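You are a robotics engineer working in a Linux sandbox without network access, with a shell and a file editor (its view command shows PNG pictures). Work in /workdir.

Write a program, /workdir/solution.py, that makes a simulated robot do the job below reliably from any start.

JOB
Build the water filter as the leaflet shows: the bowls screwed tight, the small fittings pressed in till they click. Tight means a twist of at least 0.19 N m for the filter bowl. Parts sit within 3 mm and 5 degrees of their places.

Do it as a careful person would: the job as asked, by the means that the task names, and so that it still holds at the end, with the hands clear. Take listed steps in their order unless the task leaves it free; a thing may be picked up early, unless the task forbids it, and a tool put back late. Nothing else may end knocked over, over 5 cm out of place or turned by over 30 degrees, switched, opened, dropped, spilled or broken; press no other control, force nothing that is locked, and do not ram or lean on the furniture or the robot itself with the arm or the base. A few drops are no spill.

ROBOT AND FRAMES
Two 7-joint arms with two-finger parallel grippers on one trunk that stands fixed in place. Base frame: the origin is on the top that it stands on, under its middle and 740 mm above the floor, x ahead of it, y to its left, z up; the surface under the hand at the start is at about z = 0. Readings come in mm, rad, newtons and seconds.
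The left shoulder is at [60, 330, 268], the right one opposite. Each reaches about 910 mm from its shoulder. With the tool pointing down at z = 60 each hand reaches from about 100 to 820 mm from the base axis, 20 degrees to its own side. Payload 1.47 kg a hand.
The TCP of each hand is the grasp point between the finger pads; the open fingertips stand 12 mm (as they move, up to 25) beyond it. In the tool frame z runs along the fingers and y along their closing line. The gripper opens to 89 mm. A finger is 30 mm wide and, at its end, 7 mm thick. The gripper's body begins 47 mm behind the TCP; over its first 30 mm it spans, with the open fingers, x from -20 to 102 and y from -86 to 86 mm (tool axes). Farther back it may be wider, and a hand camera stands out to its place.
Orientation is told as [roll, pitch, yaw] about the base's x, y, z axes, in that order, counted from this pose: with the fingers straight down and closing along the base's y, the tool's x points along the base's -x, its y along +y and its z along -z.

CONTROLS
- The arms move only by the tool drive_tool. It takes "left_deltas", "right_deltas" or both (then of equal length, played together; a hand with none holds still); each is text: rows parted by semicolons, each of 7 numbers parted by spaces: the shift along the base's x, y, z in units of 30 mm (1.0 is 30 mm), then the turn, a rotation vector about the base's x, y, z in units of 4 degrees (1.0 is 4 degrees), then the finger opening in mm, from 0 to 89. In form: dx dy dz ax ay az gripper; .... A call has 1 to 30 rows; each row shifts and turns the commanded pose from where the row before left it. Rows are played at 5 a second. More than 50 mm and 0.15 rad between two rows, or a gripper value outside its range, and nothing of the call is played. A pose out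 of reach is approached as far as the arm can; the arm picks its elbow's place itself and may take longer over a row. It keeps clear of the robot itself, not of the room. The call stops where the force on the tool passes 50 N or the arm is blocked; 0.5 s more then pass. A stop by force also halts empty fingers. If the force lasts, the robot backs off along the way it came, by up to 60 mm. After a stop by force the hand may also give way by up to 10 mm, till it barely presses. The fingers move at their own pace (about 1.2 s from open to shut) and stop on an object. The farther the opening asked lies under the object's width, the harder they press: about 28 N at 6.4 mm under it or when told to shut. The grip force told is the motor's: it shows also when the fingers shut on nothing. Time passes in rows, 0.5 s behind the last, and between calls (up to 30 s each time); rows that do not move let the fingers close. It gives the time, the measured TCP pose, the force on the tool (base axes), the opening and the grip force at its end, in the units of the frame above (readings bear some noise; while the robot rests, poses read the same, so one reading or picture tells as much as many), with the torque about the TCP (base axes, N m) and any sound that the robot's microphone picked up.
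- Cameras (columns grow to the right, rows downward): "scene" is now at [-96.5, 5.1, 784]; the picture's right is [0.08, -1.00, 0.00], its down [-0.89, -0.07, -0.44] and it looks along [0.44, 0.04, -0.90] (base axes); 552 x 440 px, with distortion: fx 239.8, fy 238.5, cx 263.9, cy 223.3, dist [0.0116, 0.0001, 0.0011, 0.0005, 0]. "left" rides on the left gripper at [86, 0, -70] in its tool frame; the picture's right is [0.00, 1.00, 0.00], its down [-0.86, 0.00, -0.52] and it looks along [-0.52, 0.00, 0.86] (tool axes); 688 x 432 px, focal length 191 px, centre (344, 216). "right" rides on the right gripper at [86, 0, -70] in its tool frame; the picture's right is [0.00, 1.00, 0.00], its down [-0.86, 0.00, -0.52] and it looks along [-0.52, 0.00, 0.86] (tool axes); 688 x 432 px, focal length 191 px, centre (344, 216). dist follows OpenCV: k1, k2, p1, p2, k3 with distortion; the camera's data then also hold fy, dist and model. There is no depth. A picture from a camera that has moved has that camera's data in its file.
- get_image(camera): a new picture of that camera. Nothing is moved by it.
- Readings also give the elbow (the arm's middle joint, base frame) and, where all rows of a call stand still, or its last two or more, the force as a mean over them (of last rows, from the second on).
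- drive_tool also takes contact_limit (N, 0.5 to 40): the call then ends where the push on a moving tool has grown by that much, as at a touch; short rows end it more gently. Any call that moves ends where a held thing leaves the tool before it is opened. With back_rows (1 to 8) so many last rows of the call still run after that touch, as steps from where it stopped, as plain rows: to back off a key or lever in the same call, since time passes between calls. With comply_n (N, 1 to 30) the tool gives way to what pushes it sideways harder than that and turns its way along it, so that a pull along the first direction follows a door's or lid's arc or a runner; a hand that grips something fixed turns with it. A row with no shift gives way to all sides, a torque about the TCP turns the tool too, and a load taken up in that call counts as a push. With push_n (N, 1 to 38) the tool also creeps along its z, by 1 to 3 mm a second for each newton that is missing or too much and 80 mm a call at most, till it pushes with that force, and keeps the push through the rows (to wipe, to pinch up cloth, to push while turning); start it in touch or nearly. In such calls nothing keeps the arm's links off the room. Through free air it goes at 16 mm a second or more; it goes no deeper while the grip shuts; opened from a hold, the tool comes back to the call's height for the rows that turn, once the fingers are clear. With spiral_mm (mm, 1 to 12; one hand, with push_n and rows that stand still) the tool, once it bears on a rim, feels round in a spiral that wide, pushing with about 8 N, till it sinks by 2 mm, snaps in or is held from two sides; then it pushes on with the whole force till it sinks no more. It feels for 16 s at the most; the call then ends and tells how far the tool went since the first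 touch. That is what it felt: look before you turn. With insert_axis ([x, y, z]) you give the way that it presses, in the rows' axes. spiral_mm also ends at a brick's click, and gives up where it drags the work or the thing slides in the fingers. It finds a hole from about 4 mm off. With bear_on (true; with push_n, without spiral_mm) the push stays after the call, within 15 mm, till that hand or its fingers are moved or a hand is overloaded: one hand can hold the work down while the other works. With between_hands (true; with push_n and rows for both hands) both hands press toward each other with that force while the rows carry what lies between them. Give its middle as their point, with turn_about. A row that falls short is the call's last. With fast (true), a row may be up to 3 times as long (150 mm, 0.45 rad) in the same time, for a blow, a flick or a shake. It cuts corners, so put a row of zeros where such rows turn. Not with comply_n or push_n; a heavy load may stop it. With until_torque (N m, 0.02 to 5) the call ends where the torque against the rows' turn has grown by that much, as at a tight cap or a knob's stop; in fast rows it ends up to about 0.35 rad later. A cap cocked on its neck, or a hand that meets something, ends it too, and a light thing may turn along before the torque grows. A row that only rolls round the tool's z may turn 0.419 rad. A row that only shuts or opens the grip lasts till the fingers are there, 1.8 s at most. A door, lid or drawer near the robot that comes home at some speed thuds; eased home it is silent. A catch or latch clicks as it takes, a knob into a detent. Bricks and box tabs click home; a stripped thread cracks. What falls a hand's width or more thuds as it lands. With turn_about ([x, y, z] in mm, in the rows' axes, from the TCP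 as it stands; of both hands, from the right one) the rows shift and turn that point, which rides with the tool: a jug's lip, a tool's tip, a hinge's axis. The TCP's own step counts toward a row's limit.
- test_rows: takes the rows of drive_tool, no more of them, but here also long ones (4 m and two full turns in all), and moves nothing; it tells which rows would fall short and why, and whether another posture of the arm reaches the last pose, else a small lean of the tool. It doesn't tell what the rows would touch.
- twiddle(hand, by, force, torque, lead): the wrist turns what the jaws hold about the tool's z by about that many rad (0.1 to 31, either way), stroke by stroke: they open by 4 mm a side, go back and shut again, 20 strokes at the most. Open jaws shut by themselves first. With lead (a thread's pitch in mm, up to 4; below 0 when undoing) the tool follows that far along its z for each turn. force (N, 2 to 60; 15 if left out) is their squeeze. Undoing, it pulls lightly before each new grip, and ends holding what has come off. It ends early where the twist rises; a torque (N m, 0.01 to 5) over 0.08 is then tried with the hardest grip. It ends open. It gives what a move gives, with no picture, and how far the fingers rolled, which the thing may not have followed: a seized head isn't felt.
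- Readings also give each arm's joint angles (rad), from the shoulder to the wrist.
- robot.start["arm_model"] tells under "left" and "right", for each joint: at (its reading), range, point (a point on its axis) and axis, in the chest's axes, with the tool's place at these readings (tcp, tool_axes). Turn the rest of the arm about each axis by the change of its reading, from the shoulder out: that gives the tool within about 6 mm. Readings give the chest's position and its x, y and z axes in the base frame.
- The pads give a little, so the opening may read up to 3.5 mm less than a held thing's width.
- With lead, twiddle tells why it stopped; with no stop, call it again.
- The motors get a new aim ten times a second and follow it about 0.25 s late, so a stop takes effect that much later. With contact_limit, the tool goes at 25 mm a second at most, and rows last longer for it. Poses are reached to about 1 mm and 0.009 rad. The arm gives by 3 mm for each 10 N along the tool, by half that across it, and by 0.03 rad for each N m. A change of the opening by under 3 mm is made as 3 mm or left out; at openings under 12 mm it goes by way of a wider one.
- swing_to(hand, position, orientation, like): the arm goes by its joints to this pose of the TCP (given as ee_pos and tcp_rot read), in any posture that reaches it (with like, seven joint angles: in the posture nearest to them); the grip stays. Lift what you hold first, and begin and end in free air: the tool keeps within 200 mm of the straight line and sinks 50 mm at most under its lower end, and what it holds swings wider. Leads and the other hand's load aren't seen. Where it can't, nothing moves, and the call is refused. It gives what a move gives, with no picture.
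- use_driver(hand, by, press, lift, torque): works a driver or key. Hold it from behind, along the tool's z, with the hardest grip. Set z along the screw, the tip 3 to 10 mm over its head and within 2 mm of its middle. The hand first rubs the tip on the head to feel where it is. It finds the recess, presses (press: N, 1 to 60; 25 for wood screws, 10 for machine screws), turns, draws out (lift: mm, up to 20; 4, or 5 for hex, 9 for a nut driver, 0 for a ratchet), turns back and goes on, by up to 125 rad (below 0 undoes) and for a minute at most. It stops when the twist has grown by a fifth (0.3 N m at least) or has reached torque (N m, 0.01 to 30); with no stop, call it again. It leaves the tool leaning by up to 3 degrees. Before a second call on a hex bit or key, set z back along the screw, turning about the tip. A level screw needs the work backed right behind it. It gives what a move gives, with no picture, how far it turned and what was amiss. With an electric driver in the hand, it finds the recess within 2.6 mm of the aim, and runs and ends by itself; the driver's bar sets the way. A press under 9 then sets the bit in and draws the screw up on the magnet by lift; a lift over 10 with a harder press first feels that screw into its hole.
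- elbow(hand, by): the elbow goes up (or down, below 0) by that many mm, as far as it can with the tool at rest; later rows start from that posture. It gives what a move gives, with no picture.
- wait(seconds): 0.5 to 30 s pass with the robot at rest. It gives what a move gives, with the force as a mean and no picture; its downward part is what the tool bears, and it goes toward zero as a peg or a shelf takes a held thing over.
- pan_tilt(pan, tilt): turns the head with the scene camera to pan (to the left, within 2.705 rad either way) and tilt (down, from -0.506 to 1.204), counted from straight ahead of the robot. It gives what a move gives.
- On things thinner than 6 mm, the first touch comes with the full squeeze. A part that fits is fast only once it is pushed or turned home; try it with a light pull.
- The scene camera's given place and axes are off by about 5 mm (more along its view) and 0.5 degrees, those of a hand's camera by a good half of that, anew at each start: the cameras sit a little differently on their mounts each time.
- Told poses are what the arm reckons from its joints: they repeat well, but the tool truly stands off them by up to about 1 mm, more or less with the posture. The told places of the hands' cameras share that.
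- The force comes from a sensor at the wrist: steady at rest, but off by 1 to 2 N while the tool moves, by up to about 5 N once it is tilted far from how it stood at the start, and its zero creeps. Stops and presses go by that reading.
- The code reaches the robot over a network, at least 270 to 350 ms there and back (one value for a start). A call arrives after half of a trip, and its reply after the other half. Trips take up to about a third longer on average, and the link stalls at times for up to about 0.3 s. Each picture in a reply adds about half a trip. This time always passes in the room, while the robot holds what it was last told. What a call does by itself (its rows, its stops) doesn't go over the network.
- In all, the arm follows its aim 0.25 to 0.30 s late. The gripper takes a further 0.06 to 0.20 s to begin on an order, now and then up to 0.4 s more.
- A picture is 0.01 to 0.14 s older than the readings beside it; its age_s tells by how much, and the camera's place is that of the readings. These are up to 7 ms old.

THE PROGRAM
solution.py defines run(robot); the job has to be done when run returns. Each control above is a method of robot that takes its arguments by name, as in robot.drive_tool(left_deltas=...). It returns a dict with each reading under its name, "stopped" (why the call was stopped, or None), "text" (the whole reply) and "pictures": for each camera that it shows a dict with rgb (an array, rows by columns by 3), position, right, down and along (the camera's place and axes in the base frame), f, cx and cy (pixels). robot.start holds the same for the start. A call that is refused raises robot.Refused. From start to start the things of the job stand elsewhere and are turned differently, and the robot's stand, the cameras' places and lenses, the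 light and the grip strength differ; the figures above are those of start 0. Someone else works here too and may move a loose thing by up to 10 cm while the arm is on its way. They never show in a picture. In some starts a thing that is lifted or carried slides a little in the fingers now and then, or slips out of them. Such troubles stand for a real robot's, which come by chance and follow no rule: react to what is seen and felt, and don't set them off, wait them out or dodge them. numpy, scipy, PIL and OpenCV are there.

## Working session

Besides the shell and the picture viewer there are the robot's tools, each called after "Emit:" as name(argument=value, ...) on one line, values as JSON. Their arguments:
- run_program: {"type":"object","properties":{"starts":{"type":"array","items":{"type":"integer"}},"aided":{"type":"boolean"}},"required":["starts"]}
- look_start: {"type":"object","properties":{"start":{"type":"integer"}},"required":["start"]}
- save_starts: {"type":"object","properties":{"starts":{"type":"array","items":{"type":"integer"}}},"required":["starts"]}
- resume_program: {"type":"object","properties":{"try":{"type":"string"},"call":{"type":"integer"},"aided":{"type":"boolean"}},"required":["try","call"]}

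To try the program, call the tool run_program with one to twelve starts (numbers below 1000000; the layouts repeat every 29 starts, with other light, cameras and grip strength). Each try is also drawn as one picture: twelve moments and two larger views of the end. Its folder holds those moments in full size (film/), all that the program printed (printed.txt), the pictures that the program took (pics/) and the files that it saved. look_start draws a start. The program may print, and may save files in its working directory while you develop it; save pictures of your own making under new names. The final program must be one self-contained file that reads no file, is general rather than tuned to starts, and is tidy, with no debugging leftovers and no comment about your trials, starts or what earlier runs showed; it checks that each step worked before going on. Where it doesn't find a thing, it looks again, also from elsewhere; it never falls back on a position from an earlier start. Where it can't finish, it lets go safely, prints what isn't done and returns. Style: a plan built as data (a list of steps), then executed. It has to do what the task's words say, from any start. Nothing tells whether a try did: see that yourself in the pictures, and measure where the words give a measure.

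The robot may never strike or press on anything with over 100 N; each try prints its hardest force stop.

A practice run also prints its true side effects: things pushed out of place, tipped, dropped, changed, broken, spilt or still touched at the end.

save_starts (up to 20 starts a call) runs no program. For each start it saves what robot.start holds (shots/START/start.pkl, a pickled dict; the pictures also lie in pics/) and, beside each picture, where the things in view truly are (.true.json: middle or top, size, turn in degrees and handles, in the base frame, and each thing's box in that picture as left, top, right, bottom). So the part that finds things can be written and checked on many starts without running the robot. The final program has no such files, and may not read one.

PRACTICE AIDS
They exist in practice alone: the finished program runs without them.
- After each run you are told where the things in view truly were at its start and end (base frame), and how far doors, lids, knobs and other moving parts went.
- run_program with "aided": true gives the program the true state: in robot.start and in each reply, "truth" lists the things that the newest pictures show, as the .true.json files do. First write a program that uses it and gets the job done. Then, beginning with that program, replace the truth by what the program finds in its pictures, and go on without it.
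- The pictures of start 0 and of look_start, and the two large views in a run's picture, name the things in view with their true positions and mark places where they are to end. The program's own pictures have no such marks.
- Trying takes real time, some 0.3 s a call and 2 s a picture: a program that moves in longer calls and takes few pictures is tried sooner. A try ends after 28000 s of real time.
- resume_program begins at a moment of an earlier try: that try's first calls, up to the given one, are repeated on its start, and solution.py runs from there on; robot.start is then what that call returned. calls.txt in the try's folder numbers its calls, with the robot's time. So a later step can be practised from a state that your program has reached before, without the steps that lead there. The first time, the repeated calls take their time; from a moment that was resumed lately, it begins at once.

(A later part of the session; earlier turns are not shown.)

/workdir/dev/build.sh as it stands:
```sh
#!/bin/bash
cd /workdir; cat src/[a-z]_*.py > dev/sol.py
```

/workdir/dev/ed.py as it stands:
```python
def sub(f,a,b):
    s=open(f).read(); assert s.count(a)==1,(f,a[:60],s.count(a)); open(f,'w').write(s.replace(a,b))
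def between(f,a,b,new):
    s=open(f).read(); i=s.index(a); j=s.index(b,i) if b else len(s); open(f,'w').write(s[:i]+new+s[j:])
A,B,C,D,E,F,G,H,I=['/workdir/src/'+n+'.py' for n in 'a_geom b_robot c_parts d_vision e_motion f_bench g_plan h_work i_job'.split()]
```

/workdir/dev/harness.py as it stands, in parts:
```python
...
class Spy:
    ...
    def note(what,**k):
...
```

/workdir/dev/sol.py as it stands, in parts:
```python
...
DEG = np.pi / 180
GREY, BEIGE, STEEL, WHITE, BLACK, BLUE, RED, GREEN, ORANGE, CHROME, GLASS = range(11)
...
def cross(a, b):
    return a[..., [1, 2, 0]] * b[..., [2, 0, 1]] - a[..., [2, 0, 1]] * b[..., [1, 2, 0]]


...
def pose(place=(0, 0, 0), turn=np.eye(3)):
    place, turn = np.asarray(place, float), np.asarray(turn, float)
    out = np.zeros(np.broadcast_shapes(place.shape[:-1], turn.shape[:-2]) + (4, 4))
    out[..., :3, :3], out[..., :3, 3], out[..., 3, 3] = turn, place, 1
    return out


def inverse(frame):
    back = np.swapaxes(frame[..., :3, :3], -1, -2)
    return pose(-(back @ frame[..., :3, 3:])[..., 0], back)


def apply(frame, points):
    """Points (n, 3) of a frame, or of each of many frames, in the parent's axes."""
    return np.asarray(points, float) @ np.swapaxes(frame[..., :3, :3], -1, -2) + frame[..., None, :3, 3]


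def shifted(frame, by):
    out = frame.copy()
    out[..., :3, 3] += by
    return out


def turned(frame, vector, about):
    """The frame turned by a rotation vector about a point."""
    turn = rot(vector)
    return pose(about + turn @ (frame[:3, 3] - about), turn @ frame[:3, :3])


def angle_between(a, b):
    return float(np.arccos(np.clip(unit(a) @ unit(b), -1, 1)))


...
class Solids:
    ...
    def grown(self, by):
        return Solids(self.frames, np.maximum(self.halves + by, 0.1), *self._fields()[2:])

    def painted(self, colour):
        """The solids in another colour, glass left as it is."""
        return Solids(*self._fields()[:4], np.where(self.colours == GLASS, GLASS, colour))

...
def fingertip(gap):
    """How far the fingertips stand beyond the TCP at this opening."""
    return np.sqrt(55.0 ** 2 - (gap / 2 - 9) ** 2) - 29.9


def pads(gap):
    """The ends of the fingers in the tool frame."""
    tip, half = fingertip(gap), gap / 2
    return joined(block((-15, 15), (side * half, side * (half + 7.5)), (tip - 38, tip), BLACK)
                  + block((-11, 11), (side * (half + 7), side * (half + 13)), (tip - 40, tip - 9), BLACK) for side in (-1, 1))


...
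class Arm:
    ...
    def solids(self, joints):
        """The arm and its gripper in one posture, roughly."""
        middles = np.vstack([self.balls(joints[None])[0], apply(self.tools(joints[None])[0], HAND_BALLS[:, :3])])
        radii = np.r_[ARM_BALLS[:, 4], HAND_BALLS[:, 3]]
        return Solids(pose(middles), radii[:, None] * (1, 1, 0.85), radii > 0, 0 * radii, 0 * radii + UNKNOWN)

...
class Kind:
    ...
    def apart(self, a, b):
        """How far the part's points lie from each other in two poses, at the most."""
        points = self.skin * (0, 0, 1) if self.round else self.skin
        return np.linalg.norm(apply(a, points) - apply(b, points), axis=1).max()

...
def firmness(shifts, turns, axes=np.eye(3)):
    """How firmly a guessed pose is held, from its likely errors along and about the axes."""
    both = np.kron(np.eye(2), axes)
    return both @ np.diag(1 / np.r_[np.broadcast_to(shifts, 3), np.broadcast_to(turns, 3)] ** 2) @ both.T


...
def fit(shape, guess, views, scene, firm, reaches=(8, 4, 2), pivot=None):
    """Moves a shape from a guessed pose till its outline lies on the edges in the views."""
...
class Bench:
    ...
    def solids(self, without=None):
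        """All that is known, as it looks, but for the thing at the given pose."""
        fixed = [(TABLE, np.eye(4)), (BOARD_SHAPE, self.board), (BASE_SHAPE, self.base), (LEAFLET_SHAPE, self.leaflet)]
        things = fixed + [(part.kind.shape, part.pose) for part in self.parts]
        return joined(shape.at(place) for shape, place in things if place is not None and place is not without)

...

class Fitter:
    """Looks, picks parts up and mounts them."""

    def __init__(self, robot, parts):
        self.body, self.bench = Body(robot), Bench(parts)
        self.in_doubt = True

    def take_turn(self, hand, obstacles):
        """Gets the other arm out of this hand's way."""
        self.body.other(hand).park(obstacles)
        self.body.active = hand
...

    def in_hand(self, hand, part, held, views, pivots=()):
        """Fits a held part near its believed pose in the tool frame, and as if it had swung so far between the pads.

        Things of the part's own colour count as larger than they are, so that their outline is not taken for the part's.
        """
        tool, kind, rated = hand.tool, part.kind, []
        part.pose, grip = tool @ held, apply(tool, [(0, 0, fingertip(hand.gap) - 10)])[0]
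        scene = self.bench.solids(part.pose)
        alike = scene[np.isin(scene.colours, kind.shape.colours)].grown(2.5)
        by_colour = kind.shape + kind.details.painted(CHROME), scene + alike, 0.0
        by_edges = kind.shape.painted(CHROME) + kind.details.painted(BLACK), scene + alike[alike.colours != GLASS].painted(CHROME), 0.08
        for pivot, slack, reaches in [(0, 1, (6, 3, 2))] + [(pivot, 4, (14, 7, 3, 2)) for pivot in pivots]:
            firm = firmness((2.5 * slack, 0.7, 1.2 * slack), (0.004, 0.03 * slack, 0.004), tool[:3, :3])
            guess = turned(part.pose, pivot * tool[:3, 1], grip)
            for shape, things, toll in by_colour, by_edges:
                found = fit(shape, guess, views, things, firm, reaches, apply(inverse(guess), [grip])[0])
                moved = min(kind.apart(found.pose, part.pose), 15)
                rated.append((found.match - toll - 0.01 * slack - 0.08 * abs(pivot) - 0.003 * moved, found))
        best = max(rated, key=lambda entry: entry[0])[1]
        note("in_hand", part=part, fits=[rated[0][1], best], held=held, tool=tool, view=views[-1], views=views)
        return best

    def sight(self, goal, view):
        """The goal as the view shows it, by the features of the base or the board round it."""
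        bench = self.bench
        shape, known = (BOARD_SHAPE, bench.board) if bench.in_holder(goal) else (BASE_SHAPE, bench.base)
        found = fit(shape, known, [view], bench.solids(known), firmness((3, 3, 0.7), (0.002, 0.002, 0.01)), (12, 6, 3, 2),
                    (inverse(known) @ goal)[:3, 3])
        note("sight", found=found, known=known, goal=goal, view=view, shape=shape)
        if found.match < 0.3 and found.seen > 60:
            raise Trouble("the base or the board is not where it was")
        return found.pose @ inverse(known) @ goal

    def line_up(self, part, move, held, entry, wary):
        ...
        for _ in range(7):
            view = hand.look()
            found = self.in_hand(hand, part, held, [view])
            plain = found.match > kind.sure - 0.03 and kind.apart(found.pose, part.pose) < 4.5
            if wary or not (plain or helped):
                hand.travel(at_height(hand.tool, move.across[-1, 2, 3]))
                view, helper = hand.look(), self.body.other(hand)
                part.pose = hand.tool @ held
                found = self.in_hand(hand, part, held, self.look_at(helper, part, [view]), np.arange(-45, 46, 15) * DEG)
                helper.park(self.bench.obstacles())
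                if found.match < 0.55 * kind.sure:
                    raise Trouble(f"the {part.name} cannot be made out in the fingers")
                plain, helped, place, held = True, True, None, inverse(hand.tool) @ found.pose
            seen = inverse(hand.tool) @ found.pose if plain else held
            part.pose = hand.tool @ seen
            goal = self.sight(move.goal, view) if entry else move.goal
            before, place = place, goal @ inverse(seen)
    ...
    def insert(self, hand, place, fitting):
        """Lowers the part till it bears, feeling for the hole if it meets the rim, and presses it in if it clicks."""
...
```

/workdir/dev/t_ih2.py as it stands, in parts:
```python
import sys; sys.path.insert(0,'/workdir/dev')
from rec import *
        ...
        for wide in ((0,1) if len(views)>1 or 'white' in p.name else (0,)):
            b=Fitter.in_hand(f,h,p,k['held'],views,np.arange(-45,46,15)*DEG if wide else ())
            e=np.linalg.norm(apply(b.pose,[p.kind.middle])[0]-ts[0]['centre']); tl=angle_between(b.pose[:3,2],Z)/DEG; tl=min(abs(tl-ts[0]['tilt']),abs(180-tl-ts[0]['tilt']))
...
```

```bash
cd /workdir/dev; cat > /tmp/e5.py <<'EOF'
import sys; sys.path.insert(0,'/workdir/dev')
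from ed import *
between(H,'    def in_hand(self','    def sight(self','''    def in_hand(self, hand, part, held, views, slips=()):
        """Fits a held part near its believed pose in the tool frame, and as if it had slipped between the pads.

        Things of the part's own colour count as larger than they are, so that their outline is not taken for the part's.
        """
        tool, kind, rated = hand.tool, part.kind, []
        part.pose, grip, closing = tool @ held, apply(tool, [(0, 0, fingertip(hand.gap) - 10)])[0], tool[:3, 1]
        scene = self.bench.solids(part.pose)
        alike = scene[np.isin(scene.colours, kind.shape.colours)].grown(2.5)
        by_colour = kind.shape + kind.details.painted(CHROME), scene + alike, 0.0
        by_edges = kind.shape.painted(CHROME) + kind.details.painted(BLACK), scene + alike[alike.colours != GLASS].painted(CHROME), 0.08
        for slip, (shape, things, toll) in product([NO_SLIP, *slips], (by_colour, by_edges)):
            firm = firmness((2.5 * slip.slack, 0.7, 1.2 * slip.slack), (0.004, 0.03 * slip.slack, 0.004), tool[:3, :3])
            guess = shifted(turned(part.pose, slip.swing * closing, grip), slip.slide * cross(closing, cross(closing, Z)))
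            found = fit(shape, guess, views, things, firm, slip.reaches, apply(inverse(guess), [grip])[0])
            moved, swung = min(kind.apart(found.pose, part.pose), 15), min(angle_between(found.pose[:3, 2], part.pose[:3, 2]), 0.33)
            rated.append((found.match - toll - 0.01 * slip.slack - 0.003 * moved - 0.3 * swung, found))
        best = max(rated, key=lambda entry: entry[0])[1]
        note("in_hand", part=part, fits=[rated[0][1], best], held=held, tool=tool, view=views[-1], views=views)
        return best

''')
sub(H,'[view]), np.arange(-45, 46, 15) * DEG)','[view]), SLIPS)')
sub(H,'''

class Fitter:''','''
# How a held part may have swung or slid down between the pads, how loosely that guess holds, and the fit's reaches.
Slip = namedtuple("Slip", "swing slide slack reaches")
NO_SLIP = Slip(0, 0, 1, (6, 3, 2))
SLIPS = ([Slip(swing * DEG, 0, 4, (14, 7, 3, 2)) for swing in range(-45, 46, 15)]
         + [Slip(0, slide, 1.5, (7, 4, 2)) for slide in (5, 10, 15, 20)])


class Fitter:''')
EOF
python3 /tmp/e5.py; cd /workdir; bash dev/build.sh; sed -i 's/np.arange(-45,46,15)\*DEG if wide/SLIPS if wide/' dev/t_ih2.py; OMP_NUM_THREADS=1 python3 dev/t_ih2.py 023_start111 021_start57 | tail -12; sed -i 's/^LIMIT=5/LIMIT=7/' dev/harness.py; cat solution.py
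```

```text
('black ', 0, 2) 1 match 0.31 low 1 med [267.    9.2   1.2] bad 1
('black ', 1, 2) 1 match 0.99 low 0 med [245.    2.5   0.3] bad 0
('flush ', 0, 1) 6 match 0.87 low 0 med [67.   1.4  0.4] bad 0
('inlet ', 0, 1) 10 match 0.90 low 2 med [89.5  1.9  1.2] bad 2
('inlet ', 0, 2) 1 match 0.46 low 1 med [145.    0.5   9.9] bad 1
('inlet ', 1, 2) 1 match 0.52 low 1 med [141.    0.8  10. ] bad 1
('orange', 0, 1) 4 match 0.96 low 0 med [130.5   0.8   0.8] bad 0
('spout', 0, 1) 4 match 0.71 low 2 med [188.5   3.9   0.5] bad 2
('white ', 0, 1) 11 match 0.52 low 7 med [148.    7.2   5.6] bad 8
('white ', 0, 2) 2 match 0.24 low 2 med [230.5  15.5   7.5] bad 2
('white ', 1, 1) 11 match 0.86 low 1 med [146.    3.1   0.6] bad 4
('white ', 1, 2) 2 match 0.60 low 1 med [240.    7.1   3.2] bad 1
import sys; sys.path.insert(0,'/workdir/dev')
from harness import run
```

Emit:
run_program(starts=[135,122,137,130,119,125,143,121], aided=true)

```text
start 135: the program ran to its end; ended at 1584 s after 727 calls; force stops 0; side effects: none; picture: runs/024_start135/film.png
truly, at the start (base frame, mm): white cartridge middle [130.0, -218.0, 17.0], turned 81.0 degrees; black cartridge middle [456.0, 303.0, 36.0], turned -93.0 degrees; orange cartridge middle [264.0, -351.0, 17.0], turned -164.0 degrees; filter bowl middle [344.0, 182.0, 36.0], turned -104.0 degrees; filter bowl middle [398.0, -165.0, 36.0], turned -19.0 degrees; filter bowl middle [322.0, -340.0, 31.0], turned -146.0 degrees; filter spout middle [403.0, -77.0, 76.0], turned 0.0 degrees; inlet elbow middle [382.0, 270.0, 16.0], turned -166.0 degrees; flush stopper middle [368.0, 345.0, 17.0], turned -120.0 degrees; flow knob middle [333.0, 22.0, 19.0], turned 28.0 degrees; water filter leaflet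 middle [566.0, 42.0, 133.0], turned -87.0 degrees; filter base middle [246.0, 35.0, 39.0], turned -90.0 degrees; beige work board middle [308.0, 35.0, 12.0], turned -90.0 degrees
truly, at the end (base frame, mm): white cartridge middle [246.0, 123.0, 88.0], turned 2.0 degrees; black cartridge middle [246.0, 39.0, 88.0], turned -89.0 degrees; orange cartridge middle [247.0, -46.0, 88.0], turned 134.0 degrees; filter bowl middle [246.0, 39.0, 89.0], turned -111.0 degrees; filter bowl middle [246.0, 124.0, 89.0], turned 175.0 degrees; filter bowl middle [246.0, -46.0, 89.0], turned 100.0 degrees; filter spout middle [245.0, -104.0, 109.0], turned -90.0 degrees; inlet elbow middle [258.0, 178.0, 62.0], turned -89.0 degrees; flush stopper middle [224.0, 178.0, 58.0], turned -153.0 degrees; flow knob middle [223.0, -104.0, 57.0], turned -111.0 degrees
Trying again: the right hand has lost what it held.
Trying again: the left hand has lost what it held.
The filter is built.
[727] END t1584 cpu119 real2988 rss223

start 122: the program ran to its end; ended at 1488 s after 682 calls; force stops 0; side effects: none; picture: runs/024_start122/film.png
truly, at the start (base frame, mm): white cartridge middle [124.0, -126.0, 17.0], turned -86.0 degrees; black cartridge middle [198.0, 317.0, 44.0], turned 47.0 degrees; orange cartridge middle [229.0, -300.0, 17.0], turned -3.0 degrees; filter bowl middle [405.0, 90.0, 36.0], turned 0.0 degrees; filter bowl middle [380.0, 183.0, 36.0], turned -116.0 degrees; filter bowl middle [290.0, -294.0, 31.0], turned 30.0 degrees; filter spout middle [403.0, -27.0, 76.0], turned 0.0 degrees; inlet elbow middle [460.0, 324.0, 8.0], turned 159.0 degrees; flush stopper middle [402.0, 374.0, 18.0], turned -123.0 degrees; flow knob middle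 [327.0, -47.0, 19.0], turned -21.0 degrees; water filter leaflet middle [553.0, 85.0, 133.0], turned -90.0 degrees; beige work board middle [308.0, 85.0, 12.0], turned -90.0 degrees; filter base middle [246.0, 85.0, 39.0], turned -90.0 degrees
truly, at the end (base frame, mm): white cartridge middle [246.0, 174.0, 88.0], turned -46.0 degrees; black cartridge middle [246.0, 89.0, 88.0], turned 47.0 degrees; orange cartridge middle [246.0, 3.0, 88.0], turned -1.0 degrees; filter bowl middle [246.0, 173.0, 89.0], turned -172.0 degrees; filter bowl middle [246.0, 88.0, 89.0], turned 10.0 degrees; filter bowl middle [246.0, 3.0, 89.0], turned -53.0 degrees; filter spout middle [245.0, -54.0, 109.0], turned -91.0 degrees; inlet elbow middle [258.0, 228.0, 62.0], turned -90.0 degrees; flush stopper middle [224.0, 227.0, 58.0], turned 19.0 degrees; flow knob middle [222.0, -55.0, 57.0], turned -17.0 degrees
Trying again: the inlet elbow is not where it was.
The filter is built.
[682] END t1488 cpu112 real2788 rss283

start 137: the program ran to its end; ended at 2032 s after 936 calls; force stops 0; side effects: none; picture: runs/024_start137/film.png
truly, at the start (base frame, mm): white cartridge middle [446.0, -276.0, 17.0], turned 90.0 degrees; black cartridge middle [129.0, 187.0, 44.0], turned 47.0 degrees; orange cartridge middle [347.0, -325.0, 44.0], turned 89.0 degrees; filter bowl middle [295.0, -62.0, 36.0], turned -108.0 degrees; filter bowl middle [308.0, -205.0, 57.0], turned -90.0 degrees; filter bowl middle [283.0, -361.0, 34.0], turned -31.0 degrees; filter spout middle [353.0, -127.0, 76.0], turned 0.0 degrees; inlet elbow middle [153.0, 262.0, 16.0], turned 94.0 degrees; flush stopper middle [306.0, 336.0, 16.0], turned 123.0 degrees; flow knob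 middle [373.0, 71.0, 19.0], turned 83.0 degrees; water filter leaflet middle [544.0, 51.0, 133.0], turned -82.0 degrees; beige work board middle [258.0, -15.0, 12.0], turned -90.0 degrees; filter base middle [196.0, -15.0, 39.0], turned -90.0 degrees
truly, at the end (base frame, mm): white cartridge middle [196.0, 73.0, 88.0], turned -45.0 degrees; black cartridge middle [197.0, -12.0, 88.0], turned 48.0 degrees; orange cartridge middle [196.0, -98.0, 88.0], turned -164.0 degrees; filter bowl middle [196.0, -13.0, 89.0], turned 10.0 degrees; filter bowl middle [196.0, 72.0, 89.0], turned -81.0 degrees; filter bowl middle [196.0, -98.0, 89.0], turned -115.0 degrees; filter spout middle [195.0, -155.0, 109.0], turned -91.0 degrees; inlet elbow middle [208.0, 126.0, 62.0], turned -90.0 degrees; flush stopper middle [174.0, 126.0, 58.0], turned -63.0 degrees; flow knob middle [172.0, -156.0, 57.0], turned 82.0 degrees
Trying again: the orange cartridge has not stayed in its place.
Trying again: the left hand has lost what it held.
Trying again: the spout is not where it was.
The filter is built.
[936] END t2032 cpu180 real3842 rss258

start 130: the program ran to its end; ended at 1958 s after 934 calls; force stops 0; side effects: none; picture: runs/024_start130/film.png
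truly, at the start (base frame, mm): white cartridge middle [210.0, -195.0, 44.0], turned -126.0 degrees; black cartridge middle [226.0, 294.0, 44.0], turned 105.0 degrees; orange cartridge middle [225.0, -343.0, 17.0], turned -165.0 degrees; filter bowl middle [396.0, 188.0, 36.0], turned -125.0 degrees; filter bowl middle [358.0, -155.0, 57.0], turned -90.0 degrees; filter bowl middle [291.0, -349.0, 28.0], turned -141.0 degrees; filter spout middle [403.0, -77.0, 76.0], turned 0.0 degrees; inlet elbow middle [415.0, 282.0, 16.0], turned -19.0 degrees; flush stopper middle [428.0, 385.0, 9.0], turned 39.0 degrees; flow knob middle [406.0, 29.0, 19.0], turned 26.0 degrees; water filter leaflet middle [588.0, -15.0, 133.0], turned -87.0 degrees; beige work board middle [308.0, 35.0, 12.0], turned -90.0 degrees; filter base middle [246.0, 35.0, 39.0], turned -90.0 degrees
truly, at the end (base frame, mm): white cartridge middle [246.0, 123.0, 88.0], turned -130.0 degrees; black cartridge middle [246.0, 38.0, 88.0], turned 105.0 degrees; orange cartridge middle [246.0, -48.0, 88.0], turned 24.0 degrees; filter bowl middle [246.0, 37.0, 89.0], turned -127.0 degrees; filter bowl middle [246.0, 122.0, 89.0], turned -72.0 degrees; filter bowl middle [246.0, -48.0, 89.0], turned -86.0 degrees; filter spout middle [244.0, -106.0, 109.0], turned -91.0 degrees; inlet elbow middle [258.0, 176.0, 62.0], turned -91.0 degrees; flush stopper middle [224.0, 176.0, 58.0], turned -157.0 degrees; flow knob middle [222.0, -106.0, 57.0], turned 30.0 degrees
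Trying again: the left hand has lost what it held.
Trying again: the right hand has lost what it held.
Trying again: the left hand has lost what it held.
Trying again: the left hand has lost what it held.
Trying again: the inlet elbow sits in the fingers so that they would not fit in.
The filter is built.
[934] END t1958 cpu164 real3796 rss254

start 119: the program ran to its end; ended at 1297 s after 601 calls; force stops 0; side effects: none; picture: runs/024_start119/film.png
truly, at the start (base frame, mm): white cartridge middle [135.0, -147.0, 18.0], turned 96.0 degrees; orange cartridge middle [306.0, -179.0, 44.0], turned 136.0 degrees; filter bowl middle [406.0, 329.0, 36.0], turned -28.0 degrees; filter bowl middle [404.0, -76.0, 36.0], turned 140.0 degrees; filter bowl middle [421.0, -191.0, 37.0], turned -90.0 degrees; filter spout middle [403.0, 23.0, 76.0], turned 0.0 degrees; inlet elbow middle [251.0, 379.0, 16.0], turned 31.0 degrees; flow knob middle [343.0, 53.0, 19.0], turned 90.0 degrees; beige work board middle [308.0, 135.0, 12.0], turned -90.0 degrees; water filter leaflet middle [595.0, 71.0, 133.0], turned -88.0 degrees; filter base middle [246.0, 135.0, 39.0], turned -90.0 degrees
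truly, at the end (base frame, mm): white cartridge middle [247.0, 223.0, 88.0], turned 45.0 degrees; black cartridge middle [245.0, 138.0, 88.0], turned -90.0 degrees; orange cartridge middle [246.0, 53.0, 88.0], turned 135.0 degrees; filter bowl middle [246.0, 223.0, 89.0], turned 56.0 degrees; filter bowl middle [245.0, 138.0, 89.0], turned 27.0 degrees; filter bowl middle [245.0, 53.0, 89.0], turned -49.0 degrees; filter spout middle [243.0, -4.0, 109.0], turned -91.0 degrees; inlet elbow middle [258.0, 277.0, 62.0], turned -90.0 degrees; flush stopper middle [224.0, 277.0, 58.0], turned 3.0 degrees; flow knob middle [221.0, -5.0, 57.0], turned -24.0 degrees
The filter is built.
[601] END t1296 cpu90 real2591 rss290

start 125: the program ran to its end; ended at 801 s after 358 calls; force stops 0; side effects: none; picture: runs/024_start125/film.png
truly, at the start (base frame, mm): white cartridge middle [200.0, -229.0, 44.0], turned -7.0 degrees; black cartridge middle [130.0, 194.0, 44.0], turned -21.0 degrees; orange cartridge middle [205.0, -304.0, 44.0], turned -66.0 degrees; filter bowl middle [299.0, 50.0, 36.0], turned -29.0 degrees; filter bowl middle [308.0, -205.0, 57.0], turned -90.0 degrees; filter bowl middle [349.0, -326.0, 36.0], turned -2.0 degrees; filter spout middle [353.0, -127.0, 76.0], turned 0.0 degrees; inlet elbow middle [197.0, 227.0, 16.0], turned 152.0 degrees; flush stopper middle [166.0, 273.0, 18.0], turned 100.0 degrees; flow knob middle [354.0, -22.0, 19.0], turned -85.0 degrees; water filter leaflet middle [545.0, -36.0, 133.0], turned -96.0 degrees; beige work board middle [258.0, -15.0, 12.0], turned -90.0 degrees; filter base middle [196.0, -15.0, 39.0], turned -90.0 degrees
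truly, at the end (base frame, mm): white cartridge middle [108.0, -258.0, 22.0], turned 53.0 degrees; black cartridge middle [196.0, -12.0, 88.0], turned -31.0 degrees; orange cartridge middle [196.0, -98.0, 88.0], turned -67.0 degrees; filter bowl middle [461.0, 330.0, 29.0], turned 0.0 degrees; filter bowl middle [308.0, -205.0, 57.0], turned -90.0 degrees; filter bowl middle [349.0, -326.0, 36.0], turned -2.0 degrees; filter spout middle [352.0, -130.0, 75.0], turned 0.0 degrees; inlet elbow middle [197.0, 227.0, 16.0], turned 152.0 degrees; flush stopper middle [166.0, 273.0, 18.0], turned 100.0 degrees; flow knob middle [354.0, -22.0, 19.0], turned -85.0 degrees; water filter leaflet middle [545.0, -36.0, 133.0], turned -96.0 degrees; beige work board middle [258.0, -15.0, 12.0], turned -90.0 degrees
Trying again: the left hand has lost what it held.
Trying again: no way to take the white cartridge was found.
Trying again: no way to take the white cartridge was found.
Trying again: no way to take the white cartridge was found.
Trying again: no way to take the white cartridge was found.
Trying again: no way to take the white cartridge was found.
Trying again: no way to take the white cartridge was found.
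[358] ABORT too many troubles

start 143: the program ran to its end; ended at 1293 s after 598 calls; force stops 0; side effects: none; picture: runs/024_start143/film.png
truly, at the start (base frame, mm): white cartridge middle [281.0, -130.0, 44.0], turned 138.0 degrees; black cartridge middle [203.0, 359.0, 44.0], turned -180.0 degrees; orange cartridge middle [130.0, -231.0, 17.0], turned 41.0 degrees; filter bowl middle [358.0, 156.0, 36.0], turned 10.0 degrees; filter bowl middle [358.0, -55.0, 57.0], turned -90.0 degrees; filter bowl middle [419.0, -156.0, 36.0], turned -1.0 degrees; filter spout middle [403.0, 23.0, 76.0], turned 0.0 degrees; inlet elbow middle [440.0, 402.0, 12.0], turned 33.0 degrees; flush stopper middle [292.0, 415.0, 18.0], turned -2.0 degrees; flow knob middle [423.0, 208.0, 19.0], turned 164.0 degrees; water filter leaflet middle [553.0, 116.0, 133.0], turned -90.0 degrees; filter base middle [246.0, 135.0, 39.0], turned -90.0 degrees; beige work board middle [308.0, 135.0, 12.0], turned -90.0 degrees
truly, at the end (base frame, mm): white cartridge middle [246.0, 223.0, 88.0], turned 123.0 degrees; black cartridge middle [247.0, 139.0, 88.0], turned -164.0 degrees; orange cartridge middle [246.0, 53.0, 88.0], turned 61.0 degrees; filter bowl middle [246.0, 138.0, 89.0], turned 153.0 degrees; filter bowl middle [246.0, 223.0, 89.0], turned -82.0 degrees; filter bowl middle [247.0, 53.0, 89.0], turned -52.0 degrees; filter spout middle [246.0, -5.0, 109.0], turned -90.0 degrees; inlet elbow middle [257.0, 277.0, 62.0], turned -89.0 degrees; flush stopper middle [223.0, 277.0, 58.0], turned 64.0 degrees; flow knob middle [223.0, -5.0, 57.0], turned -167.0 degrees
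Trying again: the bowl is not where it was.
The filter is built.
[598] END t1293 cpu89 real2527 rss301

start 121: the program ran to its end; ended at 1201 s after 562 calls; force stops 0; side effects: none; picture: runs/024_start121/film.png
truly, at the start (base frame, mm): white cartridge middle [262.0, -184.0, 44.0], turned 171.0 degrees; black cartridge middle [279.0, 287.0, 44.0], turned 167.0 degrees; orange cartridge middle [127.0, -242.0, 17.0], turned 87.0 degrees; filter bowl middle [341.0, 206.0, 36.0], turned -101.0 degrees; filter bowl middle [365.0, -163.0, 36.0], turned 96.0 degrees; filter bowl middle [362.0, -269.0, 36.0], turned -76.0 degrees; filter spout middle [403.0, -77.0, 76.0], turned 0.0 degrees; inlet elbow middle [395.0, 294.0, 16.0], turned 88.0 degrees; flush stopper middle [461.0, 366.0, 9.0], turned 5.0 degrees; flow knob middle [359.0, 79.0, 19.0], turned 149.0 degrees; water filter leaflet middle [595.0, 61.0, 133.0], turned -91.0 degrees; filter base middle [246.0, 35.0, 39.0], turned -90.0 degrees; beige work board middle [308.0, 35.0, 12.0], turned -90.0 degrees
truly, at the end (base frame, mm): white cartridge middle [246.0, 123.0, 88.0], turned 171.0 degrees; black cartridge middle [247.0, 38.0, 88.0], turned 167.0 degrees; orange cartridge middle [247.0, -47.0, 88.0], turned 111.0 degrees; filter bowl middle [247.0, 38.0, 89.0], turned -109.0 degrees; filter bowl middle [247.0, 123.0, 89.0], turned 6.0 degrees; filter bowl middle [247.0, -47.0, 89.0], turned -34.0 degrees; filter spout middle [246.0, -105.0, 109.0], turned -91.0 degrees; inlet elbow middle [259.0, 177.0, 62.0], turned -90.0 degrees; flush stopper middle [225.0, 177.0, 58.0], turned 110.0 degrees; flow knob middle [223.0, -105.0, 57.0], turned 145.0 degrees
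The filter is built.
[562] END t1201 cpu65 real2380 rss288
```

```bash
cd /workdir; ls; ls runs | tail -20; wc -l src/*
```

```text
dev
pics
runs
shots
solution.py
src
start0
022_start70
022_start71
022_start72
022_start73
023_start102
023_start104
023_start106
023_start107
023_start110
023_start111
023_start112
023_start87
024_start119
024_start121
024_start122
024_start125
024_start130
024_start135
024_start137
024_start143
   287 src/a_geom.py
   205 src/b_robot.py
   140 src/c_parts.py
   244 src/d_vision.py
   148 src/e_motion.py
   225 src/f_bench.py
   279 src/g_plan.py
   446 src/h_work.py
   102 src/i_job.py
  2076 total
```

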